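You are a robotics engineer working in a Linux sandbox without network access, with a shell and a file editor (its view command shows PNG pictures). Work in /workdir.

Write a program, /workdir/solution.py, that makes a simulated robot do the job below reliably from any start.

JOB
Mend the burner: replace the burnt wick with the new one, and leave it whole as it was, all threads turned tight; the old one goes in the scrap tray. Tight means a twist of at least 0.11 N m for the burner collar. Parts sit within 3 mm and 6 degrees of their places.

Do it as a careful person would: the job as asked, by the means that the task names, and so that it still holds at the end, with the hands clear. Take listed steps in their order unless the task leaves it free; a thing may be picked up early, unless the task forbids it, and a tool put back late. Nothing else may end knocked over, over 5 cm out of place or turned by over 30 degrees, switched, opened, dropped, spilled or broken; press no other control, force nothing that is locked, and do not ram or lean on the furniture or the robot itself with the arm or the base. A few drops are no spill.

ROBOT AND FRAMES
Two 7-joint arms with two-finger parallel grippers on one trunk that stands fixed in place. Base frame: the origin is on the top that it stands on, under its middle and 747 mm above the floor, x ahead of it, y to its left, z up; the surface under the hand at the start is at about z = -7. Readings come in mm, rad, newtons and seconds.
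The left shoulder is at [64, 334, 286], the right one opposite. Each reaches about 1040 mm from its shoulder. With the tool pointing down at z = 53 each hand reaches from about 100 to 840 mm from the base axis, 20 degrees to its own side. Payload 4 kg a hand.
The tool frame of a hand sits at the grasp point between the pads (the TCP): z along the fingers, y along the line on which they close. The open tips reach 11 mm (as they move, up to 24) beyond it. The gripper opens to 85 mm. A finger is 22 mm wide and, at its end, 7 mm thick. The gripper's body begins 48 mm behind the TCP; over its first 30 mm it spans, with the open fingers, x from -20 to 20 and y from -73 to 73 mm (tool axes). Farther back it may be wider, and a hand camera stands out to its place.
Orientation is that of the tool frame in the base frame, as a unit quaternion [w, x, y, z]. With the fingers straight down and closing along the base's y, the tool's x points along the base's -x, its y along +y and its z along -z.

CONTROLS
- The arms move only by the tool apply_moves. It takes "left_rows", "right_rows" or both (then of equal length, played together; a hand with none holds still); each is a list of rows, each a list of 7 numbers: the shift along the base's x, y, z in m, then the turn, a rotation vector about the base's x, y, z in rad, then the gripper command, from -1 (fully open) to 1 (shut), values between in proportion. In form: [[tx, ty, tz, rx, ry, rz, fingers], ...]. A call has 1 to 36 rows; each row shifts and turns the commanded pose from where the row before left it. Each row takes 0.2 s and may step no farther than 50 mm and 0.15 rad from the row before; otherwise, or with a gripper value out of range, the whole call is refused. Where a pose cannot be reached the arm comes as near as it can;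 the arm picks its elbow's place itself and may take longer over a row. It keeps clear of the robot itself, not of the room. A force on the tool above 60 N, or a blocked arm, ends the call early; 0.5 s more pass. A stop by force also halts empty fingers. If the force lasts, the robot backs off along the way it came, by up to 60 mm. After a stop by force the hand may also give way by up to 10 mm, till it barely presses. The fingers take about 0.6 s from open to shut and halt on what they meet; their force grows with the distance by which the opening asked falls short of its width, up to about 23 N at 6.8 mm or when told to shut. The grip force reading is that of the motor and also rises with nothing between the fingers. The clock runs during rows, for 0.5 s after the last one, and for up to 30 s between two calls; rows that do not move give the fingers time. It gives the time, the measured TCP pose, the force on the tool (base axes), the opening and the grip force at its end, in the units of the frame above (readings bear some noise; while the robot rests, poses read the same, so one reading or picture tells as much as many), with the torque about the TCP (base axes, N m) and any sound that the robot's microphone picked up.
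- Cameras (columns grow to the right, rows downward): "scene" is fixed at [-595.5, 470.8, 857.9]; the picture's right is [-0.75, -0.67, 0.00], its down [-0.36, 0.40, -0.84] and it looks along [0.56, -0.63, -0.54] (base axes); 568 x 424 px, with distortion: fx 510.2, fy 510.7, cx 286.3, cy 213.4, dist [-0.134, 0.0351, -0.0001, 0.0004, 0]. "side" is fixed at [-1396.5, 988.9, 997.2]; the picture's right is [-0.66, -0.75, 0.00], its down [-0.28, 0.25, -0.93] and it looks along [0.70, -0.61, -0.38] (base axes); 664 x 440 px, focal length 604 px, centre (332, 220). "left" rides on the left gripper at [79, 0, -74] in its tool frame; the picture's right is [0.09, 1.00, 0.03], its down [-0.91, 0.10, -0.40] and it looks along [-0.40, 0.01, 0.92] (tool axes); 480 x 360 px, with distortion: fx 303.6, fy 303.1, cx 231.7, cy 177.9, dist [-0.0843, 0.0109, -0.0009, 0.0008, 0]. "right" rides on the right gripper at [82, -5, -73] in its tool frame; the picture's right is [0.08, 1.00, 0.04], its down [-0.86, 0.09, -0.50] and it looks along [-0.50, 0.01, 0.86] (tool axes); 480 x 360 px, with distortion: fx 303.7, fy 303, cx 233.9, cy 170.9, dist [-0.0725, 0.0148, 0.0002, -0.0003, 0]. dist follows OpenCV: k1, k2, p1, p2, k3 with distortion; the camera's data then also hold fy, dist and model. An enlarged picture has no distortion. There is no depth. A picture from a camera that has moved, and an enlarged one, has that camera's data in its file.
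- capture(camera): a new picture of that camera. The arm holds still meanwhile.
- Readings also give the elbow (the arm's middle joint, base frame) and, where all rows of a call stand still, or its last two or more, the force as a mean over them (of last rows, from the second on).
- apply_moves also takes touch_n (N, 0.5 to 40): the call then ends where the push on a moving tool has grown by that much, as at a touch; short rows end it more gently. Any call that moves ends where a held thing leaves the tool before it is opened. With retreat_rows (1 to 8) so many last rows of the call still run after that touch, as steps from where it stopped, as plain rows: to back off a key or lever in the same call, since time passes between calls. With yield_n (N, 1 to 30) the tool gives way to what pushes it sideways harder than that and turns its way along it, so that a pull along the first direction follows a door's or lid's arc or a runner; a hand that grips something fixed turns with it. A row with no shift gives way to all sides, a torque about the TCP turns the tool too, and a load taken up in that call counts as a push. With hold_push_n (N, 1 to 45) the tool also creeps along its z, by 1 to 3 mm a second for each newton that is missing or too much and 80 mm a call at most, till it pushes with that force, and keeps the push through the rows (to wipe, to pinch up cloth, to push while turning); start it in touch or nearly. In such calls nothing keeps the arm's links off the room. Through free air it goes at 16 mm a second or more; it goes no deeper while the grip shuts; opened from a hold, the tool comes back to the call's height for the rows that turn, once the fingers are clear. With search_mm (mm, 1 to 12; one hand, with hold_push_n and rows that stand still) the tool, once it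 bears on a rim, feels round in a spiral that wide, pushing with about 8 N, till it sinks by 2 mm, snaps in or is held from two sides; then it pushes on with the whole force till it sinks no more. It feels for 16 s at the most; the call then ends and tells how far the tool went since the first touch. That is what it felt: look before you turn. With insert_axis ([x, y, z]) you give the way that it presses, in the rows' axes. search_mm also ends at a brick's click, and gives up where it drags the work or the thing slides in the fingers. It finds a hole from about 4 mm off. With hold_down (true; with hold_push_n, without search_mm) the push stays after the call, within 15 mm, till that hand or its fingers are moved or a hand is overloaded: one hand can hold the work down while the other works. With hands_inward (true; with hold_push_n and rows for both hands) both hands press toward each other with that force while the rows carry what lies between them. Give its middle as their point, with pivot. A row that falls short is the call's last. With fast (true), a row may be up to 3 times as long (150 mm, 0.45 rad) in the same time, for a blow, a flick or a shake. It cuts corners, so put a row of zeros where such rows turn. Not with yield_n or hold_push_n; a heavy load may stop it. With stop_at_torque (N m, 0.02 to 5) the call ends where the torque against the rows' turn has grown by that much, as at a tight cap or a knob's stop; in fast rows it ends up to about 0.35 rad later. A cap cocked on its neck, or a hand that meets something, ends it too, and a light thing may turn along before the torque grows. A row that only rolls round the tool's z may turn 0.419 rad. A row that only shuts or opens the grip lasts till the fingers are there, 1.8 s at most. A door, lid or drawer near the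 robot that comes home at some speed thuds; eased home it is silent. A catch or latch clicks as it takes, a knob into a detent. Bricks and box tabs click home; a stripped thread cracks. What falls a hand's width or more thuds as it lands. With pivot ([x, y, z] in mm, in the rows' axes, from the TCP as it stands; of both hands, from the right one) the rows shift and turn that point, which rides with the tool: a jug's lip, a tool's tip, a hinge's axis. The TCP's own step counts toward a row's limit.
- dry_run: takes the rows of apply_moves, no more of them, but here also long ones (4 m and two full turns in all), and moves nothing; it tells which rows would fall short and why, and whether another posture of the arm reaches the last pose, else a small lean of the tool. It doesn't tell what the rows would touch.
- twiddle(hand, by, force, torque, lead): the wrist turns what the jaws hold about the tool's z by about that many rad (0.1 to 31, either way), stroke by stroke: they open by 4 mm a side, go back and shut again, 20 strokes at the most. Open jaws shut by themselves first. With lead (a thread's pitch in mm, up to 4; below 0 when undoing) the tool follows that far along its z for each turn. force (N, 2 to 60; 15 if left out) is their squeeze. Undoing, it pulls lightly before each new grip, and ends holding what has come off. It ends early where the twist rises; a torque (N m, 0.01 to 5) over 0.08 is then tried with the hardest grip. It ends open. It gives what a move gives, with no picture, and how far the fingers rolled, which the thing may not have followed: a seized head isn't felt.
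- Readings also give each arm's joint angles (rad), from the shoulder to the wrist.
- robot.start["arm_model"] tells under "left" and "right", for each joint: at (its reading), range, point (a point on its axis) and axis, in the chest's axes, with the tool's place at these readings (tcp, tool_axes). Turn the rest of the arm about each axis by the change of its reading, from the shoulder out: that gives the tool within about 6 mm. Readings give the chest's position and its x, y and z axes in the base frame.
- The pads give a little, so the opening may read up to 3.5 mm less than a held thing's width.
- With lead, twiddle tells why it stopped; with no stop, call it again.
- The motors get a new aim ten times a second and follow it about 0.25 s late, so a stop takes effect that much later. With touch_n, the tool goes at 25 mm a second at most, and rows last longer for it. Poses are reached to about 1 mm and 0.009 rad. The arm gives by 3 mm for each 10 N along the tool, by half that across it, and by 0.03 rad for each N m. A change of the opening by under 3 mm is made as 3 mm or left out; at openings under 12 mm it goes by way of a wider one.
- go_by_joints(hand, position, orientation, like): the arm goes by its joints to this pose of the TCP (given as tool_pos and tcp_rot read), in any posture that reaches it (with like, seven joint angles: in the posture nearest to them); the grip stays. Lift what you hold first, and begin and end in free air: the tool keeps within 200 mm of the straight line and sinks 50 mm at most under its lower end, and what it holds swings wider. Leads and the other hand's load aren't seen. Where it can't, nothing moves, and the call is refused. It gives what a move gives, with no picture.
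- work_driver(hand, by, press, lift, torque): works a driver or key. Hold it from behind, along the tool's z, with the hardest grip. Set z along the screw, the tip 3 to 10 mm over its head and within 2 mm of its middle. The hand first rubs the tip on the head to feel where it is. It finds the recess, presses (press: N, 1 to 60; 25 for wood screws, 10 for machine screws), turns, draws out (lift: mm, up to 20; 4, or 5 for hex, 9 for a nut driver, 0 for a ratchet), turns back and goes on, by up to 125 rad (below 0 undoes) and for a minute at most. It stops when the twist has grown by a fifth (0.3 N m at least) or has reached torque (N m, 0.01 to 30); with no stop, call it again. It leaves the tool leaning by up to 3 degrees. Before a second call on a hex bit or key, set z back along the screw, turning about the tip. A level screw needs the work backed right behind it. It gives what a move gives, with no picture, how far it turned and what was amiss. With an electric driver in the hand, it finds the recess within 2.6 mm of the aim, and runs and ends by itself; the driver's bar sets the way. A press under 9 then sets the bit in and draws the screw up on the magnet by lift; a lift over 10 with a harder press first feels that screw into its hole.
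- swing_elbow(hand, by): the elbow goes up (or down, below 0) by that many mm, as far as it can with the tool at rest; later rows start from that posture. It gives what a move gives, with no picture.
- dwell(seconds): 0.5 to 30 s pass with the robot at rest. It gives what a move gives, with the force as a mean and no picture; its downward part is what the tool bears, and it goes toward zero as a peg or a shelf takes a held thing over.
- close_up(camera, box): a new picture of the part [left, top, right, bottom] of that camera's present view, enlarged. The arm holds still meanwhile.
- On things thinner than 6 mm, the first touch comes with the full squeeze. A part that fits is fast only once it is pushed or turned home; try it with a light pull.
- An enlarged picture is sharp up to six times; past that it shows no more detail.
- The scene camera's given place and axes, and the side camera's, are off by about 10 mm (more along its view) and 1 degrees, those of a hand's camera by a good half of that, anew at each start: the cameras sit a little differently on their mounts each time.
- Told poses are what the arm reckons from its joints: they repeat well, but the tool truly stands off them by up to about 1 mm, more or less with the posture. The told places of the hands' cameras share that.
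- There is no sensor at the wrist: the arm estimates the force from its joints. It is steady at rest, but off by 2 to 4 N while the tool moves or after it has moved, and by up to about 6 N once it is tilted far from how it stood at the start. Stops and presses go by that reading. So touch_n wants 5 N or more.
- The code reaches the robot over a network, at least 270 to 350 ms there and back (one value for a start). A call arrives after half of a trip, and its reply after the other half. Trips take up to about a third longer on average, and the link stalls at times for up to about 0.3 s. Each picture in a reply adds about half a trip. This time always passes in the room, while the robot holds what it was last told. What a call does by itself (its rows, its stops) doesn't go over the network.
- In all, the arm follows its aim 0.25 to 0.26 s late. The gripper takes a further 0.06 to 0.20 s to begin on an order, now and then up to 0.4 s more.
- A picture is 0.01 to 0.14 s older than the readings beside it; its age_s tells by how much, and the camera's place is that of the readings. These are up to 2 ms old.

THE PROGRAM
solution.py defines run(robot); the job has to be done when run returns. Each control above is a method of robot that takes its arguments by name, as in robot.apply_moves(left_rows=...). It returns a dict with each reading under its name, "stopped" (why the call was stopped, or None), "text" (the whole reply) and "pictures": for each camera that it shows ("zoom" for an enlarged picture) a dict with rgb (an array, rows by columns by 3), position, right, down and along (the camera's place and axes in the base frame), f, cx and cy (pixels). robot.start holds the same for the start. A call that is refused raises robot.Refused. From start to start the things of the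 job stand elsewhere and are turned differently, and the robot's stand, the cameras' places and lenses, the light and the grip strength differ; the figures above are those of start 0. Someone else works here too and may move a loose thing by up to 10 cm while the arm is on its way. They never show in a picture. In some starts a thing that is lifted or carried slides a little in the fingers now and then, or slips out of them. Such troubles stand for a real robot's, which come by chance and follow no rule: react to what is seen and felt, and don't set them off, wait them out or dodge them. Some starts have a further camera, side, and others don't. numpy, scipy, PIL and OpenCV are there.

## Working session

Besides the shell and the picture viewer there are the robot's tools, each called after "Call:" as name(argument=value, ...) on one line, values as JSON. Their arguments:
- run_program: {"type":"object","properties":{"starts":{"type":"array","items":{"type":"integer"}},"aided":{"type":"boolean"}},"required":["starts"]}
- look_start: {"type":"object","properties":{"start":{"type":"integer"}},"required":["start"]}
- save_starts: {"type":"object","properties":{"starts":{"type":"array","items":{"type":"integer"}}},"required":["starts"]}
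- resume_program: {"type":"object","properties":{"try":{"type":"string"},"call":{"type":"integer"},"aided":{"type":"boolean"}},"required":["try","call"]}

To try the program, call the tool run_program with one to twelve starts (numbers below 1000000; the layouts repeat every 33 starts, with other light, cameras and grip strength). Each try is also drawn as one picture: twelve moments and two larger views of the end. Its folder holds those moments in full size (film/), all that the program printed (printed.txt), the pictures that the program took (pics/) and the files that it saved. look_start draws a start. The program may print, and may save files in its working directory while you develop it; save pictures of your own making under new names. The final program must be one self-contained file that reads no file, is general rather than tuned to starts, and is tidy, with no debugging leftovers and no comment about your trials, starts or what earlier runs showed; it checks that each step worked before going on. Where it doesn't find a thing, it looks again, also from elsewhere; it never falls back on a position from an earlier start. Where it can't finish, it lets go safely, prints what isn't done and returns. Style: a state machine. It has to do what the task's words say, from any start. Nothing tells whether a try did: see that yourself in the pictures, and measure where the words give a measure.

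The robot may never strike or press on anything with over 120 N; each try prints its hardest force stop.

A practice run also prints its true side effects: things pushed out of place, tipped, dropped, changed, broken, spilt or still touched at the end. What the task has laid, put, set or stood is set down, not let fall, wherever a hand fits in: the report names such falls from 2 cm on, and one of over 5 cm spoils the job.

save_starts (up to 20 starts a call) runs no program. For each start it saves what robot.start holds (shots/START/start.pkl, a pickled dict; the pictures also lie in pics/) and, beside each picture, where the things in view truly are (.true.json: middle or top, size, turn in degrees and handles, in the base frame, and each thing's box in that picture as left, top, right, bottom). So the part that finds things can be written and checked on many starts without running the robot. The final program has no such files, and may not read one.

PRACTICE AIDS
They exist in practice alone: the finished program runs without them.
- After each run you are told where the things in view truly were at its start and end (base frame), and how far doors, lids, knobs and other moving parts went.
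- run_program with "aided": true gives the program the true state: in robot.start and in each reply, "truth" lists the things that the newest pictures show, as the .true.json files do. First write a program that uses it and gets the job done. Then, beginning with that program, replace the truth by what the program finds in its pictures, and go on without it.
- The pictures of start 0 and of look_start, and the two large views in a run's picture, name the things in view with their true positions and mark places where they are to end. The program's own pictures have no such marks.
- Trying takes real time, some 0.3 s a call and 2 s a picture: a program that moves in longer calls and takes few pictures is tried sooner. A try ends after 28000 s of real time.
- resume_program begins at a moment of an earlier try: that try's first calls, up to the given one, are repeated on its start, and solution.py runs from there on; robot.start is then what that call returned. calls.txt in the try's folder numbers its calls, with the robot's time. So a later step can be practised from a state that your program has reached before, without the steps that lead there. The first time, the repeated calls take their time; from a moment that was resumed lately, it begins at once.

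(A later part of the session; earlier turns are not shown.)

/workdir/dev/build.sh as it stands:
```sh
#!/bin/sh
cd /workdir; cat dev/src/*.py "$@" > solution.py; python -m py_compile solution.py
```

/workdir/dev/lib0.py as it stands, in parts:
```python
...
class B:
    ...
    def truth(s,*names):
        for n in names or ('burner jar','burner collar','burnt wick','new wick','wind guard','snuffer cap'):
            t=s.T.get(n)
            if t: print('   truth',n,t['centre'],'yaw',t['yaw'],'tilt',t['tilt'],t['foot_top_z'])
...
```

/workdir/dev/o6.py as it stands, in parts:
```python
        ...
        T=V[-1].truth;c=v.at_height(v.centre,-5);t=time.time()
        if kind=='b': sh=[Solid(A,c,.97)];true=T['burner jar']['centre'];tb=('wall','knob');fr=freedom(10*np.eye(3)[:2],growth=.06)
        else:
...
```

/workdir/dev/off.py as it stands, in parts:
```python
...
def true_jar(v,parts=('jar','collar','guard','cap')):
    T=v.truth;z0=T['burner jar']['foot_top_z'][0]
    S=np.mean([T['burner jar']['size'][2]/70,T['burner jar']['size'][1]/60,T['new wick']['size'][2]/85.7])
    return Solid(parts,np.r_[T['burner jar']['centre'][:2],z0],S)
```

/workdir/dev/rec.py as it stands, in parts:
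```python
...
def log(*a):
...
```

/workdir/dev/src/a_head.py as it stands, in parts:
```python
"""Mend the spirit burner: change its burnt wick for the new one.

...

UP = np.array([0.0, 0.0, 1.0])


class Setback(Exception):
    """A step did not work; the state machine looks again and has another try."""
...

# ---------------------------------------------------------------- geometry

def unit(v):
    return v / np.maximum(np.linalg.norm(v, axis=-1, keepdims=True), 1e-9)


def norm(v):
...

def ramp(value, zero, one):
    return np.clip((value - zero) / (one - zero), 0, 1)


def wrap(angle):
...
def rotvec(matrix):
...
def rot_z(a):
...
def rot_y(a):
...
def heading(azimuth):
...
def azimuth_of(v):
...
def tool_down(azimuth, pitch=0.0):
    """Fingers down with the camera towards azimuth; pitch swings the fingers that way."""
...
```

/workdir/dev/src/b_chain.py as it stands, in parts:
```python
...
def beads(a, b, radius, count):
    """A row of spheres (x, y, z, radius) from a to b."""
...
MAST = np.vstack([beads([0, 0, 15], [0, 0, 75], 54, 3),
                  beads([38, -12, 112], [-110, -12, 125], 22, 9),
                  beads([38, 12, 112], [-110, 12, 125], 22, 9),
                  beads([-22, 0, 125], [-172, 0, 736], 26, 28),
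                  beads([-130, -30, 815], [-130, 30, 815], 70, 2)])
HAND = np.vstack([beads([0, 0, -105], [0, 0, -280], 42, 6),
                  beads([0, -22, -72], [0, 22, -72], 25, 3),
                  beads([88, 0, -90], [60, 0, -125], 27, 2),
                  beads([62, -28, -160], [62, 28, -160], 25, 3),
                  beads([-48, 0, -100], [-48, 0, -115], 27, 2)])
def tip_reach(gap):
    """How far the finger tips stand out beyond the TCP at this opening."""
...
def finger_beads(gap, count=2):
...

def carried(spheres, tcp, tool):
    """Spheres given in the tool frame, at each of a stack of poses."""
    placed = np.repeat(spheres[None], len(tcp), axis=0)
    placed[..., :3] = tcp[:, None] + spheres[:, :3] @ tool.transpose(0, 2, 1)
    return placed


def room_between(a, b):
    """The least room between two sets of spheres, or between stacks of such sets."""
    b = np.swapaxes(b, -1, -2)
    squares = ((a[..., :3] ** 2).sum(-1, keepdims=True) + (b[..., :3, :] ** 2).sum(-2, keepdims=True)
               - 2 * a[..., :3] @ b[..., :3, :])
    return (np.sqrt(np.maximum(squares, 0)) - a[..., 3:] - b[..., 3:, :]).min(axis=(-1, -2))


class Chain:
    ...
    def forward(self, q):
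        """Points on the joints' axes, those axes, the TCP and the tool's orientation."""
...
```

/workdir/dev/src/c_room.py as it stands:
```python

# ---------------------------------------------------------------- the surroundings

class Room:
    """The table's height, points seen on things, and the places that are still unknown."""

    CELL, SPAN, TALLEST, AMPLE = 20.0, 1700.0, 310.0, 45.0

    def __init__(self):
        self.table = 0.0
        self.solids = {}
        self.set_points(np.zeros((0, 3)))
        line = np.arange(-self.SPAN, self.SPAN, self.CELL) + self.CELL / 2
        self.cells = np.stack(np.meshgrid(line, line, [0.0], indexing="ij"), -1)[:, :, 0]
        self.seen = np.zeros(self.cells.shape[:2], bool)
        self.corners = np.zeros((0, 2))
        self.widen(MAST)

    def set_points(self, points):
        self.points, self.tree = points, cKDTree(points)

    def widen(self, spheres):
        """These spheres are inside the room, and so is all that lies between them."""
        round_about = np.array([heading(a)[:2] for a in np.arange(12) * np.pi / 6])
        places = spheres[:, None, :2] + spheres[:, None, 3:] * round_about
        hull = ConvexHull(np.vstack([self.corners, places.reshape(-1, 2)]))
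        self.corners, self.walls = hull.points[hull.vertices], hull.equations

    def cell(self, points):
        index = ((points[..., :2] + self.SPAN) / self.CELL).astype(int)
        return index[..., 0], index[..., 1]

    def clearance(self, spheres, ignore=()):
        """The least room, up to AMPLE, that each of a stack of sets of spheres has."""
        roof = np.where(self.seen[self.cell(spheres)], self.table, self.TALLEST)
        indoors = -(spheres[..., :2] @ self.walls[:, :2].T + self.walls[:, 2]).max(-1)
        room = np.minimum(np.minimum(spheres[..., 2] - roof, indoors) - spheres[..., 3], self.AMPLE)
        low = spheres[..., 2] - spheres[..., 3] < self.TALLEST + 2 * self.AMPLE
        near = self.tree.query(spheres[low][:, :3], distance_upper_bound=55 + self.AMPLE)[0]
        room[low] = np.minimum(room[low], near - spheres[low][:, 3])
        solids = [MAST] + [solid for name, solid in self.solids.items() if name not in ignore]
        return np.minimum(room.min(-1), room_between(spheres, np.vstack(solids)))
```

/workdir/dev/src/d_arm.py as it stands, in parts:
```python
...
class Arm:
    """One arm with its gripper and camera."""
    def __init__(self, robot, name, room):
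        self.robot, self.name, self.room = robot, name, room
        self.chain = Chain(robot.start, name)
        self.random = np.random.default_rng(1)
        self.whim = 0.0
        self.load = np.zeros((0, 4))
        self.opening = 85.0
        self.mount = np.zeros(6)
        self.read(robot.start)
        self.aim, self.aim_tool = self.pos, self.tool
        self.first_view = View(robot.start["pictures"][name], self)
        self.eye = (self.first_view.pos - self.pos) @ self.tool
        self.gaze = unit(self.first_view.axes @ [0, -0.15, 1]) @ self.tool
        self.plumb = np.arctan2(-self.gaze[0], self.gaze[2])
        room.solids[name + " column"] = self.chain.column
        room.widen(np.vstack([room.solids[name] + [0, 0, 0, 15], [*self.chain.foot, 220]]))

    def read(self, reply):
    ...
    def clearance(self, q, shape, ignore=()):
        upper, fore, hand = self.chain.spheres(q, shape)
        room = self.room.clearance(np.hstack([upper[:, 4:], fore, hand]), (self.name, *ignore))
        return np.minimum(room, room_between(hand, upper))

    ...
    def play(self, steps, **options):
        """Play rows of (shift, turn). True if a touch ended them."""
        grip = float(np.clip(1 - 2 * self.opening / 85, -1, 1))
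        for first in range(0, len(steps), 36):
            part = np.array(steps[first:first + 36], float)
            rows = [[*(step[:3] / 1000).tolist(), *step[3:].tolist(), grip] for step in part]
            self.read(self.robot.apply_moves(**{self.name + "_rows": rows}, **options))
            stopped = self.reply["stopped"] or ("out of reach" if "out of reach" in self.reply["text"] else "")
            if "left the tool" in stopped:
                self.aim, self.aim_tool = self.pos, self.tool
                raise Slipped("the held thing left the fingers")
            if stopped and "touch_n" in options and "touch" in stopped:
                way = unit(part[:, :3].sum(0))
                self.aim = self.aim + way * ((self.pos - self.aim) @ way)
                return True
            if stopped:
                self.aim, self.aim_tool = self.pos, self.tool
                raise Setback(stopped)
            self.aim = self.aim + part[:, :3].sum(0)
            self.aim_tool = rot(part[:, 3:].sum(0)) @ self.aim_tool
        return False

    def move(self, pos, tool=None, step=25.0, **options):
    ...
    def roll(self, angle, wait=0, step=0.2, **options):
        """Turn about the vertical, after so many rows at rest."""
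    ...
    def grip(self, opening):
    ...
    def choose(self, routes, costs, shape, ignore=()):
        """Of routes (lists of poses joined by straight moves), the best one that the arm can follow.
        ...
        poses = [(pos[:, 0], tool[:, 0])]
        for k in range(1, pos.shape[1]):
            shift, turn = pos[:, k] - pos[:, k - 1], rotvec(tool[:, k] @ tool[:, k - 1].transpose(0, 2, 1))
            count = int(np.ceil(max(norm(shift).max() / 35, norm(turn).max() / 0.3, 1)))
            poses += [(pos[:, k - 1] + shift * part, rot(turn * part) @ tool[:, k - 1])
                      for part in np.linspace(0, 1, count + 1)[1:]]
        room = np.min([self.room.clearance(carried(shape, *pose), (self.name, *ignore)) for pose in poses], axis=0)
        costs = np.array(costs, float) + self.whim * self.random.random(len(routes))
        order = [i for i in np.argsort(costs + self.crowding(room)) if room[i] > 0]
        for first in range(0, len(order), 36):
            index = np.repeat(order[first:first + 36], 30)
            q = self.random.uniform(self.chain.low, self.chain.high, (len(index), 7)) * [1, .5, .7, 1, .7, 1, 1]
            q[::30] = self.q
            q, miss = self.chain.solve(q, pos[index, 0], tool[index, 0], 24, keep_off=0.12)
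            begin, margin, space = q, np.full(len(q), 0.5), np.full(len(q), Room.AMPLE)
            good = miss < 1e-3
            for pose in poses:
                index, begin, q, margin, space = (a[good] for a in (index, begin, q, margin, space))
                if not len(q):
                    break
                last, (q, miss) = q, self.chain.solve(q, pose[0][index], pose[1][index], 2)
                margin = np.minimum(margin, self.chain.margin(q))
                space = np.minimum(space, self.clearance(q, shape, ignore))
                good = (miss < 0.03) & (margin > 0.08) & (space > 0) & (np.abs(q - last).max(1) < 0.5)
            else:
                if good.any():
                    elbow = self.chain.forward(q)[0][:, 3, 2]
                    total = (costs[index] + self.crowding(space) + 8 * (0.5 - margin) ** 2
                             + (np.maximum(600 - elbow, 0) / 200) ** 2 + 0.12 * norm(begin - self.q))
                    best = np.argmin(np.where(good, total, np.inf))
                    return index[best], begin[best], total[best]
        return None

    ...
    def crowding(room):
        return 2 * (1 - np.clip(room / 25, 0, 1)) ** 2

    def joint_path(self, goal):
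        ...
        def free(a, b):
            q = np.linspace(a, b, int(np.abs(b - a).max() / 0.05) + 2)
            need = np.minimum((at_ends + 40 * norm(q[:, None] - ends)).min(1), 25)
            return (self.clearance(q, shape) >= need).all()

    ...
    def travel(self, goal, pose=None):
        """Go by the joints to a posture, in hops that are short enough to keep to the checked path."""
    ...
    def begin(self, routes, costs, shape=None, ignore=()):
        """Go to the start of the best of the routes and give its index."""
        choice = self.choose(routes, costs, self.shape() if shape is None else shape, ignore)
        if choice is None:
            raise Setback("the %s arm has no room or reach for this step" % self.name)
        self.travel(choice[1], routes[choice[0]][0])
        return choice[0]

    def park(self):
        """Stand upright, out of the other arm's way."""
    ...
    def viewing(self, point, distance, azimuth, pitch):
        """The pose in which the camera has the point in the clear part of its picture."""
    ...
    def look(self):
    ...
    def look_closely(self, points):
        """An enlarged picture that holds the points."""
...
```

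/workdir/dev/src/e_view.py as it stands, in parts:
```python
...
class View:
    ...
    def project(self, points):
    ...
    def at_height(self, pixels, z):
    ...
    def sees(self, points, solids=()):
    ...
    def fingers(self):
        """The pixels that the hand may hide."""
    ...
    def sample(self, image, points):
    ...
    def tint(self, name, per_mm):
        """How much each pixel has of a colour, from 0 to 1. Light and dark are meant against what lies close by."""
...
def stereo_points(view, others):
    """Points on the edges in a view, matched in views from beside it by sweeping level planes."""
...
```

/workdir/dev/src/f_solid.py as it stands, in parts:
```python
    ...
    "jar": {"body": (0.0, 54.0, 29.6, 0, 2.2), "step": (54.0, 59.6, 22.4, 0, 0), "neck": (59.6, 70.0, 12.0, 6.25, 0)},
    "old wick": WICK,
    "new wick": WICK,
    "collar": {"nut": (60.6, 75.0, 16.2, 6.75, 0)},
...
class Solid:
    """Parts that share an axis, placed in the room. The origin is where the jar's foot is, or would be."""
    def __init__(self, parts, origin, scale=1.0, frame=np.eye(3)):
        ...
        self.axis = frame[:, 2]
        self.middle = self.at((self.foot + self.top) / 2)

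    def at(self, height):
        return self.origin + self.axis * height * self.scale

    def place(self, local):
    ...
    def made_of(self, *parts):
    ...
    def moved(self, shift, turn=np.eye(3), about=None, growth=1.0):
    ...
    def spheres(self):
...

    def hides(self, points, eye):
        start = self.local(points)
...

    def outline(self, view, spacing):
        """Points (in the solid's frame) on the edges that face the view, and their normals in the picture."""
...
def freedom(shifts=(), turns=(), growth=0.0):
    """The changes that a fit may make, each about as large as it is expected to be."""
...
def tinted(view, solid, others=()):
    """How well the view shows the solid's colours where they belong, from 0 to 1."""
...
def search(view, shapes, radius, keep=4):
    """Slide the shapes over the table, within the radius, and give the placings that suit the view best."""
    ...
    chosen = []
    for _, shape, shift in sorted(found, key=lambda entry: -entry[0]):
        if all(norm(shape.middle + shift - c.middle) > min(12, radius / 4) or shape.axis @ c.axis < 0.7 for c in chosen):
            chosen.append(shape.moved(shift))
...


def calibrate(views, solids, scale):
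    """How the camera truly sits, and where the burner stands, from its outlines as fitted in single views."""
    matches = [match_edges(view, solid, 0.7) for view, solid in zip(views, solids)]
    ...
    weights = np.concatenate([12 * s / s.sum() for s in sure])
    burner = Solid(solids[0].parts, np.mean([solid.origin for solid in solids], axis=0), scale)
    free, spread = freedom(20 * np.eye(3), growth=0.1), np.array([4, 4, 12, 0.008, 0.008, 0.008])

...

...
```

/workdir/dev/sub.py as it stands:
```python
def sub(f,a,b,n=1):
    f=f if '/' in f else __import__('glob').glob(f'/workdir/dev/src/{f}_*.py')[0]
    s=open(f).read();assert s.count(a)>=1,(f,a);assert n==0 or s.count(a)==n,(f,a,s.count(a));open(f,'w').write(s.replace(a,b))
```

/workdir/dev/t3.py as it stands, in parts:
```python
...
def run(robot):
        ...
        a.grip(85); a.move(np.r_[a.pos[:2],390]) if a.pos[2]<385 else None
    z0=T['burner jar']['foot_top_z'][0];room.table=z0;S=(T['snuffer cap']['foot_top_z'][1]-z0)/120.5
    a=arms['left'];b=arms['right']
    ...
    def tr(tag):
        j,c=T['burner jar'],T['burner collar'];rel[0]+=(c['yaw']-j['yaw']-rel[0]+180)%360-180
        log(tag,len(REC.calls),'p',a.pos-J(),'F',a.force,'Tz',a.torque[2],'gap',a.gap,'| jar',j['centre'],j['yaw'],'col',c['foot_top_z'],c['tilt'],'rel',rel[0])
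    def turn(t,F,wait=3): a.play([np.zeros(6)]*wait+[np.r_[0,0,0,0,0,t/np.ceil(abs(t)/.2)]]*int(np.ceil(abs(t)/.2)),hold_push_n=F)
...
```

```bash
cd /workdir && cat > /tmp/e.py <<'E'
exec(open('/workdir/dev/sub.py').read())
sub('a','''

# ---------------------------------------------------------------- geometry''','''

class OutOfReach(Setback):
    """The arm has no posture in which it could do the step."""


# ---------------------------------------------------------------- geometry''')
sub('a','''UP = np.array([0.0, 0.0, 1.0])
''','''UP = np.array([0.0, 0.0, 1.0])
LEVEL = np.eye(3)[:2]
AZIMUTHS = np.arange(24) * np.pi / 12
''')
sub('a','''def ramp(''','''def apart(a, b):
    """The distance between points as seen from above."""
    return norm((a - b)[..., :2])


def ramp(''')
sub('b','''"""The least room between two sets of spheres, or between stacks of such sets."""''','''"""The room that each sphere of a has from the nearest one of b; either may be a stack of sets."""''')
sub('b','.min(axis=(-1, -2))','.min(-1)')
sub('b','''def carried(''','''def dots(points):
    return np.column_stack([points, np.zeros(len(points))])


def carried(''')
open('dev/src/c_room.py','w').write('''

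# ---------------------------------------------------------------- the surroundings

class Area:
    """A convex area, seen from above."""

    def __init__(self, spheres):
        self.corners = np.zeros((0, 2))
        self.widen(spheres)

    def widen(self, spheres):
        places = spheres[:, None, :2] + spheres[:, None, 3:] * np.array([heading(a)[:2] for a in AZIMUTHS[::2]])
        hull = ConvexHull(np.vstack([self.corners, places.reshape(-1, 2)]))
        self.corners, self.sides = hull.points[hull.vertices], hull.equations

    def depth(self, points):
        return -(points[..., :2] @ self.sides[:, :2].T + self.sides[:, 2]).max(-1)


class Room:
    """What the arms keep clear of: the table, the walls, known solids, seen points and all that is unseen."""

    CELL, SPAN, TALLEST, AMPLE = 20.0, 1700.0, 310.0, 45.0

    def __init__(self):
        self.table = 0.0
        self.solids = {}
        self.set_points(np.zeros((0, 3)))
        self.indoors = Area(MAST)
        line = np.arange(-self.SPAN, self.SPAN, self.CELL) + self.CELL / 2
        self.cells = np.stack(np.meshgrid(line, line, [0.0], indexing="ij"), -1)[:, :, 0]
        self.unseen = np.full(self.cells.shape[:2], self.TALLEST)

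    def set_points(self, points):
        self.points, self.tree = points, cKDTree(points)

    def unseen_height(self, points):
        """How high a thing could stand at these places without having been noticed."""
        index = ((points[..., :2] + self.SPAN) / self.CELL).astype(int)
        return self.unseen[index[..., 0], index[..., 1]]

    def clearance(self, spheres, ignore=()):
        """The room, up to AMPLE, that each sphere has."""
        above = spheres[..., 2] - self.table - self.unseen_height(spheres)
        room = np.minimum(np.minimum(above, self.indoors.depth(spheres)) - spheres[..., 3], self.AMPLE)
        low = spheres[..., 2] - spheres[..., 3] < self.TALLEST + 2 * self.AMPLE
        near = self.tree.query(spheres[low][:, :3], distance_upper_bound=55 + self.AMPLE)[0]
        room[low] = np.minimum(room[low], near - spheres[low][:, 3])
        solids = [MAST] + [solid for name, solid in self.solids.items() if name not in ignore]
        return np.minimum(room, room_between(spheres, np.vstack(solids)))
''')
sub('d','''        self.mount = np.zeros(6)
''','''        self.mount, self.calibrated = np.zeros(6), False
''')
sub('d','room.widen(np.vstack','room.indoors.widen(np.vstack')
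sub('d','''        return np.minimum(room, room_between(hand, upper))''','''        return np.hstack([room, room_between(upper, hand)])''')
sub('d','''"touch" in stopped''','''"as was asked" in stopped''')
sub('d','if room[i] > 0]','if room[i].min() > 0]')
sub('d','np.full(len(q), Room.AMPLE)','np.full((len(q), 1), Room.AMPLE)')
sub('d','(space > 0) &','(space.min(1) > 0) &')
sub('d','''0.12 * norm(begin - self.q))''','''detour * norm(begin - self.q))''')
sub('d','''                    elbow = self.chain.forward(q)[0][:, 3, 2]
''','''                    elbow, detour = self.chain.forward(q)[0][:, 3, 2], 0.8 if len(self.load) else 0.12
''')
sub('d','return 2 * (1 - np.clip(room / 25, 0, 1)) ** 2','return ((1 - np.clip(room / 25, 0, 1)) ** 2).sum(-1)')
sub('d','''need = np.minimum((at_ends + 40 * norm(q[:, None] - ends)).min(1), 25)''','''need = np.minimum((at_ends + 20 * norm(q[:, None] - ends)[..., None]).min(1), 25)''')
sub('d','''raise Setback("the %s arm has no room or reach for this step" % self.name)''','''raise OutOfReach("the %s arm has no room or reach for this step" % self.name)''')
sub('f','''        self.middle = self.at((self.foot + self.top) / 2)
''','''        self.middle = self.at((self.foot + self.top) / 2)
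        self.lowest = min(min(self.at(a)[2], self.at(b)[2]) - r * scale * norm(self.axis[:2])
                          for a, b, r, _, _ in self.tubes.values())
        self.upright = self.axis[2] > 0.7
''')
sub('f','''    def hides(self''','''    def corners(self, margin):
        """The corners of a box round the solid."""
        r, more = (0.8 * self.radius + margin) / self.scale, margin / self.scale
        return self.place(np.array(list(itertools.product((-r, r), (-r, r), (self.foot - more, self.top + more)))))

    def hides(self''')
sub('f','''        if all(norm(shape.middle + shift - c.middle) > min(12, radius / 4) or shape.axis @ c.axis < 0.7 for c in chosen):''',
'''        if all(norm(shape.middle + shift - c.middle) > min(40, radius / 4) or radius < 50 and shape.axis @ c.axis < 0.7
               for c in chosen):''')
sub('f','''def calibrate(views, solids, scale):
    """How the camera truly sits, and where the burner stands, from its outlines as fitted in single views."""''','''def calibrate(views, solids, burner, doubt):
    """How the camera truly sits, and where the burner stands, from its outlines as fitted in single views.

    Also gives how many mm the outlines are then still off.
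    """''')
sub('f','''    burner = Solid(solids[0].parts, np.mean([solid.origin for solid in solids], axis=0), scale)
    free, spread = freedom(20 * np.eye(3), growth=0.1),''','''    free, spread = freedom(doubt * np.eye(3), growth=doubt / 200),''')
E
python /tmp/e.py
cat > dev/src/g_bench.py <<'E'


# ---------------------------------------------------------------- finding things on the bench

WHOLE = ("jar", "old wick", "collar", "guard", "cap")
STATIONS = [(290, y) for y in (100, -130, -360, -590)]
MORE_STATIONS = [(250, 330), (0, 150), (0, -150), (20, -560), (200, -800), (500, -750), (520, -450), (500, -150),
                 (500, 200), (150, -200), (250, -450), (150, 560), (-220, -200), (-220, 200)]
Tray = collections.namedtuple("Tray", "middle azimuth")


def trays_in(view, height, whole):
    """The red rectangles of a tray's size in the view; unless it must be whole, a part of one will do."""
    mask = cv2.morphologyEx(np.uint8(view.tint("red", 1) > 0.5), cv2.MORPH_OPEN, np.ones((2, 2)))
    for contour in cv2.findContours(mask, cv2.RETR_EXTERNAL, cv2.CHAIN_APPROX_SIMPLE)[0]:
        rim = np.float32(view.at_height(contour[:, 0], height)[:, :2])
        middle, sides, angle = cv2.minAreaRect(rim)
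        short, long = sorted(sides)
        area = cv2.contourArea(cv2.convexHull(rim))
        if 85 < short < 145 and 110 < long < 200 and area > 0.85 * short * long or not whole and area > 6000:
            yield Tray(np.r_[middle, height], np.radians(angle + 90 * (sides[0] < sides[1])))


class Bench:
    """What is known of the things on the table, and the ways to find them.

    The burner, with whatever parts are on it, is the thing named "jar". A part off it goes by its own name.
    """

    def __init__(self, robot):
        self.room = Room()
        self.arms = [Arm(robot, name, self.room) for name in ("left", "right")]
        self.top = Area(np.array([[*foot, 55] for foot in [np.zeros(3)] + [arm.chain.foot for arm in self.arms]]))
        self.scale = 1.0
        self.things = {}
        self.tray = None

    @property
    def arm(self):
        """The arm at work; the other one stands parked."""
        return self.arms[0]

    @property
    def burner(self):
        return self.things["jar"]

    def use(self, arm):
        if arm is not self.arm:
            self.arm.park()
            self.arms.reverse()

    def note(self, solid):
        name, points = solid.parts[0], self.room.points
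        self.things[name], self.room.solids[name] = solid, solid.spheres()
        self.room.set_points(points[room_between(dots(points), solid.spheres()) > (16 if self.arm.calibrated else 40)])

    def forget(self, name):
        self.things.pop(name, None)
        self.room.solids.pop(name, None)

    def resting(self, parts, point, azimuth=0.0, lying=False, size=1.0):
        """The parts as they stand or lie on the table, with their middle over the point."""
        tilt = lying * (np.pi / 2 - 0.134 * (TUBES[parts[0]] is WICK))
        solid = Solid(parts, point, self.scale * size, rot_z(azimuth) @ rot_y(-tilt))
        return solid.moved(np.r_[(point - solid.middle)[:2], self.room.table - solid.lowest])

    def ways_to_rest(self, parts, point):
        count = {"jar": 0, "cap": 24, "guard": 15, "collar": 15}.get(parts[0], 36)
        lying = [self.resting(parts, point, 2 * np.pi * k / count, lying=True) for k in range(count)]
        return lying + [self.resting(parts, point)] * (TUBES[parts[0]] is not WICK)

    # ---- looking from above

    def scan(self, point, distances, azimuths=AZIMUTHS[::2]):
        """Take three pictures side by side from above the point, and learn from them what stands there."""
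        options = list(itertools.product(distances, azimuths, (0, 0.2, -0.2, 0.45, -0.45)))
        costs = [abs(distance - distances[0]) / 60 + 6 * abs(lean) for distance, _, lean in options]
        for arm in list(self.arms):
            self.use(arm)
            poses = [(d / 15, *arm.viewing(point, d, azimuth, arm.plumb + lean)) for d, azimuth, lean in options]
            routes = [[(pos + step * way, tool) for way in (LEVEL[0], 0, LEVEL[1])] for step, pos, tool in poses]
            choice = arm.choose(routes, costs, arm.shape())
            if choice or len(arm.load):
                break
        if not choice:
            raise OutOfReach("there is no way to look at [%.0f, %.0f]" % tuple(point[:2]))
        route, distance, views = routes[choice[0]], options[choice[0]][0], []
        arm.travel(choice[1], route[0])
        for pose in route:
            arm.move(*pose)
            views.append(arm.look())
        self.take_in(views[1], stereo_points(views[1], views[::2]), point, distance)
        return views[1]

    def take_in(self, view, points, centre, distance):
        room, exact = self.room, self.arm.calibrated
        points = points[(points[:, 2] > -40) & (points[:, 2] < 340)]
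        points = points[np.unique(np.round(points / 5), axis=0, return_index=True)[1]]
        room.indoors.widen(dots(points - 30 * unit(points - centre)))
        points = points[points[:, 2] > room.table + (8 + 0.02 * distance if exact else 40)]
        points = points[room_between(dots(points), np.vstack([MAST, *room.solids.values()])) > (16 if exact else 25)]
        outdated = (norm(room.points - centre) < 0.4 * distance) & view.sees(room.points) & exact
        room.set_points(np.vstack([room.points[~outdated], points]))
        seen = view.sees(room.cells + UP * distance / 3) | (apart(room.cells, centre) < 0.25 * distance)
        room.unseen[seen] = np.minimum(room.unseen[seen], 0 if exact else 45)

    # ---- telling a thing in a picture

    def sight(self, view, shapes, radius, keep=3):
        """The best placings of the shapes in the view, each with a rating from 0 to 1."""
        others = [thing for name, thing in self.things.items()
                  if name != shapes[0].parts[0] and apart(thing.middle, shapes[0].middle) < radius + 120]
        found = []
        for shape in search(view, shapes, radius, keep):
            free = freedom(10 * LEVEL, [] if shape.upright else [0.2 * UP], 0 if self.arm.calibrated else 0.06)
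            solid, support = fit(shape, [view], free, others=others, in_view=0.8)
            found.append((support * (0.5 + 0.5 * tinted(view, solid, others)), solid))
        return sorted(found, key=lambda entry: -entry[0])

    def examine(self, guess, radius):
        """Look closely, from where the hand is, for a thing within the radius of a guess. Gives it and the view."""
        if guess.upright:
            shapes = [guess]
        else:
            shapes = [guess.moved(0, rot_z(end + turn)) for end in (0, np.pi) for turn in np.linspace(-0.2, 0.2, 5)]
        if not self.arm.calibrated:
            shapes = [shape.moved(0, growth=size / shape.scale) for size in np.arange(0.82, 1.2, 0.06) for shape in shapes]
        view = self.arm.look_closely(guess.corners(radius / 2))
        rating, solid = (self.sight(view, shapes, radius) + [(0, None)])[0]
        trace("examine", view, solid or guess, rating)
        return solid if rating > 0.36 else None, view

    def spot(self, view, parts, centre, radius):
        """Search a wide view for a thing; what looks like it is then examined. True if it was found."""
        for rating, guess in self.sight(view, self.ways_to_rest(parts, centre), radius, keep=5)[:3]:
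            solid = rating > 0.18 and self.examine(guess, 25)[0]
            if solid:
                lying = not solid.upright
                self.note(self.resting(parts, solid.middle, lying * azimuth_of(-solid.axis), lying))
                return True
        return False

    def follow(self, name, radius=10):
        """Make sure, from where the hand is, that a thing is still about where it was, and note just where."""
        solid, view = self.examine(self.things[name], radius)
        if solid is None:
            raise Setback("the %s is not where it was" % name)
        self.note(solid)
        return view

    # ---- searching

    def views_round(self, centre):
        """Views from above, first of this place and then of ever farther ones."""
        stations = sorted((np.r_[station, 0] for station in STATIONS + MORE_STATIONS), key=lambda s: apart(s, centre))
        places = [(centre, 330), (centre, 480)] + [(centre + 130 * heading(a), 400) for a in AZIMUTHS[::6]]
        for place, distance in places + [(station, 500) for station in stations]:
            place = np.r_[place[:2], self.room.table]
            try:
                yield place, self.scan(place, (distance, distance + 70, distance + 140, distance - 50))
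            except OutOfReach:
                continue

    def locate(self, name):
        """Find a thing again, wherever it has got to."""
        old = self.things[name]
        for place, view in self.views_round(old.middle):
            if self.spot(view, old.parts, place, norm(view.pos - place)):
                if apart(self.things[name].middle, place) > 60:
                    next(self.views_round(self.things[name].middle))
                    self.follow(name, 25)
                return
        raise Setback("the %s is nowhere to be seen" % name)

    def locate_tray(self):
        for place, view in self.views_round(self.tray.middle):
            for self.tray in trays_in(view, self.room.table + 25, whole=True):
                if apart(self.tray.middle, place) > 60:
                    next(self.views_round(self.tray.middle))
                return
        raise Setback("the scrap tray is nowhere to be seen")

    def survey(self):
        """Look the bench over till the burner, the new wick and the tray are known."""
        for station in STATIONS + MORE_STATIONS:
            missing = [parts for parts in (WHOLE, ("new wick",)) if parts[0] not in self.things]
            if station not in STATIONS and not missing and self.tray:
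                break
            place = np.r_[station, self.room.table]
            try:
                view = self.scan(place, (600, 540, 480), AZIMUTHS[6::12] if station in STATIONS else AZIMUTHS[::2])
            except OutOfReach:
                continue
            for parts in missing:
                self.spot(view, parts, place, 650)
            self.tray = self.tray or next(trays_in(view, self.room.table + 25, whole=True), None)
        else:
            raise Setback("the burner, the new wick and the tray were not all found")
        self.top.widen(np.array([[*self.burner.origin, 40], [*self.things["new wick"].middle, 20], [*self.tray.middle, 55]]))

    def calibrate(self):
        """Learn how this arm's camera sits, and the burner's true place and size, from views all round it."""
        arm, views, solids = self.arm, [], []
        first = not self.arms[1].calibrated
        towards = azimuth_of(self.burner.origin - arm.chain.foot)
        options = list(itertools.product(AZIMUTHS, (0, 50, 110), (0, 0.4, -0.4, 0.8, -0.8)))
        for height, aside, pitch, wish in [(190, 0, 0, -2.1), (190, 0, 0, 0), (190, 0, 0, 2.1), (95, 0, 0, 2.1),
                                           (95, 0, 0, 0), (95, 0, 0, -2.1), (140, 70, 0, -1), (140, -70, 0, -1),
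                                           (140, 0, 0.4, 1)]:
            routes, costs = [], []
            for azimuth, farther, lean in options:
                tool = tool_down(azimuth, pitch + lean)
                routes.append([(self.burner.at(55) + tool @ [0, aside, -height - farther], tool)])
                costs.append(3 * abs(wrap(azimuth - towards - wish)) + farther / 25 + 6 * abs(lean))
            arm.begin(routes, costs)
            solid, view = self.examine(self.burner, 22)
            if solid:
                views.append(view)
                solids.append(solid)
                if first:
                    self.note(self.resting(WHOLE, np.mean([s.middle for s in solids], axis=0)))
            elif not views:
                break
        if len(views) < 7:
            raise Setback("the burner was not seen well enough to measure it")
        mount, burner, error = calibrate(views, solids, self.burner, 20 if first else 1.5)
        trace("calibrate", mount, burner, error)
        if error > 0.7:
            raise Setback("the views of the burner disagree")
        arm.mount, arm.calibrated = mount, True
        if first:
            self.room.table, self.scale = burner.origin[2], burner.scale
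            self.note(burner)

    def free_spots(self, view, centre, arms):
        """Bare places on the table near the centre that these arms reach, the best first, with their costs."""
        line = np.arange(-300, 301, 4.0)
        grid = np.stack(np.meshgrid(centre[0] + line, centre[1] + line, [self.room.table]), -1)[:, :, 0]
        usable = view.sees(grid) & (self.top.depth(grid) > -10)
        colour = np.log(view.sample(cv2.GaussianBlur(view.rgb, (0, 0), 1.5), grid) + 5.0)
        if not usable.any():
            return []
        odd = colour - np.median(colour[usable], axis=0)
        busy = norm(np.hypot(*np.gradient(colour, axis=(0, 1)))) + norm(odd - 0.8 * odd.mean(2, keepdims=True))
        disc = np.hypot(*np.mgrid[-9:10, -9:10]) < 9
        busy = ndimage.maximum_filter(np.where(usable, busy, 9), footprint=disc, mode="constant", cval=9)
        places, costs = grid[busy < 0.8], 8 * busy[busy < 0.8]
        taken = [MAST[MAST[:, 2] < 330], *(solid for name, solid in self.room.solids.items() if name != self.arm.name)]
        taken += [beads(thing.at(0), thing.at(170), 25, 6) for thing in self.things.values() if not thing.upright]
        room = room_between(dots(places) * [1, 1, 0, 1], np.vstack(taken) * [1, 1, 0, 1])
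        tall = self.room.points[self.room.points[:, 2] > 80]
        room = np.minimum(room, cKDTree(tall[:, :2]).query(places[:, :2])[0] - 30)
        costs += apart(places, centre) / 100 + 8 * ramp(room, 70, 30)
        for arm in arms:
            costs += 8 * ramp(np.abs(apart(places, arm.chain.foot) - 470), 170, 240)
        spots = []
        for k in np.argsort(costs):
            if len(spots) == 10 or costs[k] > 9:
                break
            if all(apart(places[k], place) > 25 for place, _ in spots):
                spots.append((places[k], costs[k]))
        trace("spots", view, spots)
        return spots
E
cat > dev/src/h_hands.py <<'E'


# ---------------------------------------------------------------- handling the parts

# How far down each part the finger tips may go, and how wide it is there.
GRIPS = {"jar": (20.0, 59.2), "old wick": (74.0, 12.5), "new wick": (74.0, 12.5), "collar": (63.5, 32.4),
         "guard": (76.0, 48.9), "cap": (106.0, 13.3)}
SLANTS = (-0.72, -0.6, -0.85, -0.48, -1.0)
NUDGES = [np.zeros(3)] + [1.2 * heading(a) for a in AZIMUTHS[::4]] + [2.4 * heading(a) for a in AZIMUTHS[1::2]]


def hover(pos, tool):
    """The pose from which the hand comes to a grasp, and to which it draws back."""
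    return pos - 45 * tool[:, 2] + 8 * UP, tool


class Hands(Bench):
    """Taking, carrying, fitting and screwing. What the hand holds is kept as a solid in the tool frame."""

    def __init__(self, robot):
        super().__init__(robot)
        self.held = None

    def holder(self, name):
        """The name of the thing that this part belongs to at present."""
        return "jar" if name in self.burner.parts else name

    def part(self, name):
        return self.things[name] if name in self.things else self.burner.made_of(name)

    def width(self, name):
        return GRIPS[name][1] * self.scale

    def open_shape(self, name):
        return np.vstack([HAND, finger_beads(self.width(name) + 20)])

    def grasp(self, name, azimuth, pitch):
        """The tool's pose for a grasp; the angles are meant in the part's own frame."""
        solid = self.part(name)
        tool = solid.frame @ tool_down(azimuth, pitch)
        tip = solid.at(GRIPS[name][0]) + 11 * abs(np.sin(pitch)) * solid.axis
        if pitch < 0:
            tip = tip - 3 * solid.frame @ heading(azimuth)
        tip[2] = max(tip[2], self.room.table + 1.5 + 11 * abs(tool[2, 0]))
        return tip - tip_reach(self.width(name)) * tool[:, 2], tool

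    def take(self, name, pitches, onward):
        """Grasp a part and move it by the shifts that onward gives for it."""
        arm, width = self.arm, self.width(name)
        options = list(itertools.product(AZIMUTHS if self.part(name).upright else [0.0], pitches))
        routes = []
        for option in options:
            pos, tool = self.grasp(name, *option)
            routes.append([hover(pos, tool), (pos, tool)] + [(pos + shift, tool) for shift in onward])
        arm.grip(width + 20)
        costs = [0.5 * pitches.index(pitch) for _, pitch in options]
        option = options[arm.begin(routes, costs, ignore=[self.holder(name)])]
        self.follow(self.holder(name))
        solid, (pos, tool) = self.part(name), self.grasp(name, *option)
        arm.move(*hover(pos, tool))
        if arm.move(pos + 8 * UP, step=4, touch_n=7) or solid.upright and arm.move(pos, step=2, touch_n=7):
            raise Setback("the fingers met something on their way to the %s" % name)
        if not solid.upright:
            if not arm.move(pos - 12 * UP, step=1, touch_n=5):
                raise Setback("the table was not felt beside the %s" % name)
            trace("felt", arm.pos - pos, arm.force)
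            arm.shift(UP * (pos[2] - self.room.table + (tool @ [-11, 0, tip_reach(arm.gap)])[2]))
        arm.grip(width - 8 if width > 22 else 0)
        trace("grip", name, arm.gap - width)
        if abs(arm.gap - width) > 3.5:
            raise Setback("the fingers did not get the %s" % name)
        self.held = Solid(solid.parts, (solid.origin - arm.pos) @ arm.tool * [1, 0, 1], solid.scale, tool.T @ solid.frame)
        arm.load = self.held.spheres()
        if self.holder(name) != name:
            self.note(self.burner.made_of(*(part for part in self.burner.parts if part != name)))
        self.forget(name)
        start = arm.aim
        for shift in onward:
            arm.move(start + shift, step=4)
        self.check_held()

    def in_room(self, held):
        return Solid(held.parts, self.arm.pos + self.arm.tool @ held.origin, held.scale, self.arm.tool @ held.frame)

    def check_held(self):
        """See how the part sits in the fingers."""
        arm, guess = self.arm, self.in_room(self.held)
        view = arm.look_closely(guess.corners(6))
        x, y, z = arm.tool.T
        solid, support = fit(guess, [view], freedom([2 * x, 0.5 * y, 1 * z], [0.03 * y]))
        trace("held", view, solid, support, (solid.middle - guess.middle) @ arm.tool, rotvec(solid.frame @ guess.frame.T) @ y, guess)
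        if support < 0.3:
            raise Setback("the %s does not sit in the fingers as it should" % guess.parts[0])
        self.held = Solid(solid.parts, (solid.origin - arm.pos) @ arm.tool, solid.scale, arm.tool.T @ solid.frame)

    def pose_for(self, goal):
        """The tool's pose that brings the held part to the goal."""
        tool = goal.frame @ self.held.frame.T
        return goal.origin - tool @ self.held.origin, tool

    def carry(self, goals, costs, rise, ignore=()):
        """Bring the held part so high over the best of the goals, and give that goal."""
        poses = [self.pose_for(goal) for goal in goals]
        routes = [[(pos + rise * UP, tool), (pos, tool), hover(pos, tool)] for pos, tool in poses]
        costs = [cost + 0.5 * norm(rotvec(tool @ self.arm.tool.T)) for cost, (_, tool) in zip(costs, poses)]
        goal = goals[self.arm.begin(routes, costs, self.open_shape(self.held.parts[0]), ignore)]
        self.check_held()
        return goal

    def let_go(self):
        arm, solid = self.arm, self.in_room(self.held)
        self.held, arm.load = None, np.zeros((0, 4))
        self.note(solid)
        arm.grip(self.width(solid.parts[0]) + 20)
        arm.shift(4 * UP)
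        arm.move(hover(arm.aim, arm.aim_tool)[0], step=12)

    def set_down(self, goal):
        """Lower the held part till it bears on what is under the goal, and let go of it."""
        arm, (pos, tool) = self.arm, self.pose_for(goal)
        arm.move(np.r_[pos[:2], arm.aim[2]], tool)
        near = np.r_[pos[:2], min(pos[2] + 8, arm.aim[2])]
        if not (arm.move(near, step=4, touch_n=7) or arm.move(pos - 14 * UP, step=1, touch_n=5)):
            raise Setback("nothing was felt under the %s" % goal.parts[0])
        trace("down", goal.parts, arm.pos - pos, arm.force)
        if arm.pos[2] > pos[2] + 12:
            raise Setback("something lies where the %s was to go" % goal.parts[0])
        self.let_go()
        self.note(goal)

    def fit_on(self, rise):
        """Put the held part in its place on the burner. Where it stops short, feel round for the way in."""
        arm, name = self.arm, self.held.parts[0]
        goals = [Solid([name], self.burner.origin, self.scale, rot_z(azimuth)) for azimuth in AZIMUTHS]
        goal = self.carry(goals, np.zeros(len(goals)), rise, ignore=["jar"])
        pos, tool = self.pose_for(goal)
        arm.move(pos + rise * UP, tool)
        for nudge in NUDGES:
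            arm.move(np.r_[(pos + nudge)[:2], arm.aim[2]])
            arm.move(pos + nudge - 5 * UP, step=1, touch_n=5)
            trace("fit", name, nudge, arm.pos - pos, arm.force)
            if arm.pos[2] < pos[2] + (6 if name == "collar" else 2):
                break
            arm.shift(4 * UP)
        else:
            raise Setback("the %s would not go into its place" % name)
        self.let_go()
        self.forget(name)
        self.note(self.burner.made_of(*self.burner.parts, name))

    # ---- the collar's thread

    def strokes(self, way):
        """For ever shorter strokes on the collar, their length and the routes that would make them."""
        pos, _ = self.grasp("collar", 0.0, 0.0)
        for length in (4.4, 3.6, 2.4, 1.6, 1.0):
            yield length, [[hover(pos, tool_down(azimuth))]
                           + [(pos, tool_down(azimuth + way * length * k / 2)) for k in range(3)]
                           + [hover(pos, tool_down(azimuth + way * length))] for azimuth in AZIMUTHS]

    def begin_strokes(self, way):
        """Go over the collar in the posture that allows the longest stroke, and give its length."""
        arm = self.arm
        arm.grip(self.width("collar") + 16)
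        for length, routes in self.strokes(way):
            choice = arm.choose(routes, np.zeros(len(routes)), arm.shape(), ["jar"])
            if choice and (choice[2] < 3 or length < 2):
                arm.travel(choice[1], routes[choice[0]][0])
                return length
        raise OutOfReach("the %s arm has no room to turn the collar" % arm.name)

    def ease(self):
        """End a push."""
        self.arm.roll(0, wait=4, hold_push_n=1)
        self.arm.aim = np.r_[self.arm.aim[:2], self.arm.pos[2]]

    def spin_collar(self, angle):
        """Turn the collar by its sides, pressing the jar on the table so that it stays. Ends holding the collar."""
        arm, way, width = self.arm, np.sign(angle), self.width("collar")
        length = self.begin_strokes(way)
        count = int(np.ceil(abs(angle) / length))
        length = abs(angle) / count
        for stroke in range(count):
            if stroke:
                arm.grip(width + 16)
                arm.roll(-way * length)
            self.follow("jar")
            pos = self.grasp("collar", 0.0, 0.0)[0] + UP * (3 * stroke / count if way > 0 else 3 - 2 * stroke / count)
            arm.move(np.r_[pos[:2], arm.aim[2]])
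            if arm.move(pos, step=4, touch_n=7):
                raise Setback("the fingers met something on their way to the collar")
            arm.grip(0)
            if abs(arm.gap - width) > 3.5:
                raise Setback("the fingers did not get the collar")
            hard = 0.4 * (way > 0 and stroke == 0)
            if hard:
                arm.roll(hard, wait=3, hold_push_n=12)
            arm.roll(way * length - hard, wait=3, hold_push_n=6)
            self.ease()
            trace("stroke", arm)

    def press_collar(self, force, angle):
        """Press the finger tips on the collar's top and turn. Gives the height at which they first met it."""
        arm, gap = self.arm, 12.5 * self.scale + 4
        top = self.burner.at(75) + tip_reach(gap) * UP
        arm.grip(gap + 12)
        arm.begin([[hover(top, tool_down(a)), (top, tool_down(a)), (top, tool_down(a + angle)),
                    hover(top, tool_down(a + angle))] for a in AZIMUTHS], np.zeros(len(AZIMUTHS)), ignore=["jar"])
        self.follow("jar")
        top = self.burner.at(75) + tip_reach(gap) * UP
        arm.move(top + 8 * UP, step=8)
        arm.grip(gap)
        if not arm.move(top - 8 * UP, step=0.6, touch_n=5):
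            raise Setback("the collar was not felt")
        height = arm.pos[2] - top[2]
        trace("top", height, arm.force)
        if force:
            arm.roll(angle, wait=8, step=0.1, hold_push_n=force)
            trace("stroke", arm)
            self.ease()
        arm.shift(8 * UP, step=3)
        arm.grip(gap + 16)
        arm.shift(45 * UP)
        return height
E
cat > dev/src/i_job.py <<'E'


# ---------------------------------------------------------------- the job

class Job(Hands):
    def lift_for(self, name):
        solid = self.part(name)
        return [UP * max(self.burner.at(70 if "wick" in name else 98)[2] + 15 - solid.lowest, 20)]

    def aside(self, name):
        spots = self.free_spots(self.overview, self.burner.origin, [self.arm])
        goals = [self.resting([name], place, azimuth) for place, _ in spots for azimuth in AZIMUTHS[::2]]
        goal = self.carry(goals, np.repeat([cost for _, cost in spots], 12), self.in_room(self.held).lowest - self.room.table)
        self.set_down(goal)
        self.follow(name)

    def work(self):
        for arm in self.arms:
            arm.grip(85)
            arm.move(np.r_[arm.pos[:2], max(arm.pos[2], 390)])
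        self.arms[1].park()
        self.survey()
        self.use(min(self.arms, key=lambda arm: abs(apart(arm.chain.foot, self.burner.origin) - 470)))
        self.calibrate()
        self.locate_tray()
        self.locate("new wick")
        self.overview = self.scan(self.burner.origin, (480, 420, 540))
        for name in ("cap", "guard", "collar"):
            trace("state", self, name + " off")
            if name == "collar":
                self.press_collar(0, 0)
                self.spin_collar(14)
                self.arm.grip(55)
                self.arm.shift(50 * UP)
            self.take(name, [0], self.lift_for(name))
            self.aside(name)
        trace("state", self, "old out")
        self.take("old wick", SLANTS, self.lift_for("old wick"))
        goals = [self.resting(["old wick"], self.tray.middle, azimuth, lying=True).moved(4 * UP) for azimuth in AZIMUTHS]
        self.set_down(self.carry(goals, np.abs(np.sin(AZIMUTHS - self.tray.azimuth)), 60))
        for name in ("new wick", "collar", "guard", "cap"):
            trace("state", self, name + " on")
            self.take(name, [0] if self.part(name).upright else SLANTS, self.lift_for(name))
            self.fit_on(self.burner.at(70 if "wick" in name else 98)[2] + 12 - self.burner.made_of(name).lowest)
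            self.follow("jar")
            if name == "collar":
                trace("state", self, "run down")
                self.spin_collar(-15)
                self.arm.grip(55)
                self.arm.shift(50 * UP)
                trace("state", self, "tighten")
                self.press_collar(25, -1.0)
                self.press_collar(0, 0)
        self.arm.shift(100 * UP)


def run(robot):
    Job(robot).work()
E
cat > dev/trace.py <<'E'


# ================= dev tracing (not part of the final program)
TN={'jar':'burner jar','old wick':'burnt wick','new wick':'new wick','collar':'burner collar','guard':'wind guard','cap':'snuffer cap'}
NPIC=[0];REL=[0.0]
def t_err(s):
    t=REC.T.get(TN[s.parts[0]])
    if not t: return ''
    return 'err %s tilt %s/%.0f'%(np.round(s.made_of(s.parts[0]).middle-t['centre'],1),t.get('tilt'),np.degrees(np.arccos(min(s.axis[2],1))))
def t_draw(v,s,text):
    im=(255*(v.rgb/255)**.7).astype('uint8');k=320/im.shape[1];im=cv2.resize(im,None,fx=k,fy=k,interpolation=cv2.INTER_AREA)
    P=s.place(s.outline(v,5*norm(s.middle-v.pos)/v.f/k)[0]) if isinstance(s,Solid) else s
    for p in (v.project(P[v.sees(P)])+.5)*k-.5:
        x,y=np.round(p).astype(int)
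        if 0<=x<im.shape[1] and 0<=y<im.shape[0]: im[y,x]=(0,255,0)
    NPIC[0]+=1;text='%d %s'%(NPIC[0],text)
    cv2.putText(im,text,(3,12),0,.42,(0,0,0),3);cv2.putText(im,text,(3,12),0,.42,(255,255,0),1)
    cv2.imwrite('d%03d.jpg'%NPIC[0],im[...,::-1]);return 'd%d'%NPIC[0]
FITS=[]
def t_keep(kind,v,s,u,g=None):
    p=lambda s:(s.parts,s.origin,s.scale,s.frame)
    FITS.append(dict(kind=kind,call=len(REC.calls)-1,pic=NPIC[0],pos=v.pos,axes=v.axes,solid=p(s),guess=g and p(g),u=u,truth=REC.T.get(TN[s.parts[0]])));pickle.dump(FITS,open('fits.pkl','wb'))
def trace(kind,*a):
    n='#%d'%(len(REC.calls)-1)
    if kind=='examine':
        v,s,u=a;log(n,' see',s.parts[0],len(s.parts),np.round(s.middle),'%.2f'%u,t_err(s),t_draw(v,s,'%s %.2f'%(s.parts[0],u)));t_keep(kind,v,s,u)
    elif kind=='held':
        v,s,u,d,t,g=a;log(n,' held',s.parts[0],'%.2f'%u,np.round(d,1),'%.1f'%np.degrees(t),t_err(s),t_draw(v,s,'held %.2f'%u));t_keep(kind,v,s,u,g)
    elif kind=='calibrate':
        log(n,' cal',a[0]*[1,1,1,1e3,1e3,1e3],'S %.3f'%a[1].scale,'rms %.2f'%a[2],t_err(a[1]))
    elif kind=='spots':
        v,sp=a;log(n,' spots',np.round([c for p,c in sp],1),t_draw(v,np.array([p+(20-k*1.5)*heading(z) for k,(p,c) in enumerate(sp) for z in np.arange(60)/9.5]).reshape(-1,3),'spots'))
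    elif kind=='stroke':
        m=a[0];j,c=REC.T.get('burner jar'),REC.T.get('burner collar')
        log(n,' stroke',np.round(m.pos,1),'F',m.force,'Tz',m.torque[2],'gap',m.gap,*(('| jar',j['centre'],j['yaw'],'col',c['foot_top_z'],c['tilt'],'rel',(c['yaw']-j['yaw']+180)%360-180) if j and c else ()))
    elif kind=='state':
        log(n,'STATE',a[1],a[0].arm.name,'t',a[0].arm.reply['time'],'cpu %.0f'%_time.process_time())
        t_save(a[0],a[1])
    else: log(n,'',kind,*[np.round(x,1) if isinstance(x,(float,np.ndarray)) else x for x in a])
def t_save(job,state):
    p=lambda s:s and (s.parts,s.origin,s.scale,s.frame)
    r=job.room
    d=dict(state=state,things={k:p(s) for k,s in job.things.items()},held=p(job.held),tray=job.tray and tuple(job.tray),top=vars(job.top),indoors=vars(r.indoors),table=r.table,points=r.points,unseen=r.unseen.astype('f2'),
        arms=[(m.name,m.mount,m.calibrated,m.aim,m.aim_tool,m.opening,m.load) for m in job.arms],
        plain={k:v for k,v in vars(job).items() if isinstance(v,(int,float,np.ndarray,str,bool,type(None))) and k not in('held','tray')},armrefs={k:v.name for k,v in vars(job).items() if isinstance(v,Arm)})
    pickle.dump(d,open('s%03d.pkl'%(len(REC.calls)-1),'wb'))
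E
dev/build.sh dev/rec.py dev/trace.py && echo ok
```

```text
ok
```

Call:
run_program(starts=[20], aided=true)

```text
start 20: the program ran to its end; ended at 125 s after 56 calls; force stops 0; side effects: none; picture: runs/022_start20/film.png
truly, at the start (base frame, mm): burner jar middle [281.0, -193.0, 29.0], turned -67.0 degrees; new wick middle [194.0, -63.0, 2.0], turned -76.0 degrees; wind guard middle [281.0, -193.0, 69.0], turned -67.0 degrees; snuffer cap middle [281.0, -193.0, 92.0], turned -67.0 degrees; burner collar middle [281.0, -193.0, 62.0], turned -67.0 degrees; scrap tray top [276.0, 76.0, -2.0], turned -104.0 degrees; leaflet middle [488.0, -113.0, 121.0], turned -74.0 degrees; scrap tray middle [276.0, 76.0, 7.0], turned -104.0 degrees
truly, at the end (base frame, mm): burner jar middle [281.0, -193.0, 29.0], turned -67.0 degrees; new wick middle [194.0, -63.0, 2.0], turned -76.0 degrees; wind guard middle [281.0, -193.0, 69.0], turned -67.0 degrees; snuffer cap middle [281.0, -193.0, 92.0], turned -67.0 degrees; burner collar middle [281.0, -193.0, 62.0], turned -67.0 degrees; scrap tray top [276.0, 76.0, -2.0], turned -104.0 degrees; wick stand middle [197.0, -374.0, 14.0], turned -98.0 degrees; leaflet middle [488.0, -113.0, 121.0], turned -74.0 degrees; scrap tray middle [276.0, 76.0, 7.0], turned -104.0 degrees
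CRASH .work()
    ~~~~~~~~~~~~~~~^^
  File "solution.py", line 1401, in work
    self.calibrate()
    ~~~~~~~~~~~~~~^^
  File "solution.py", line 1115, in calibrate
    raise Setback("the burner was not seen well enough to measure it")
<run_path>.Setback: the burner was not seen well enough to measure it
```

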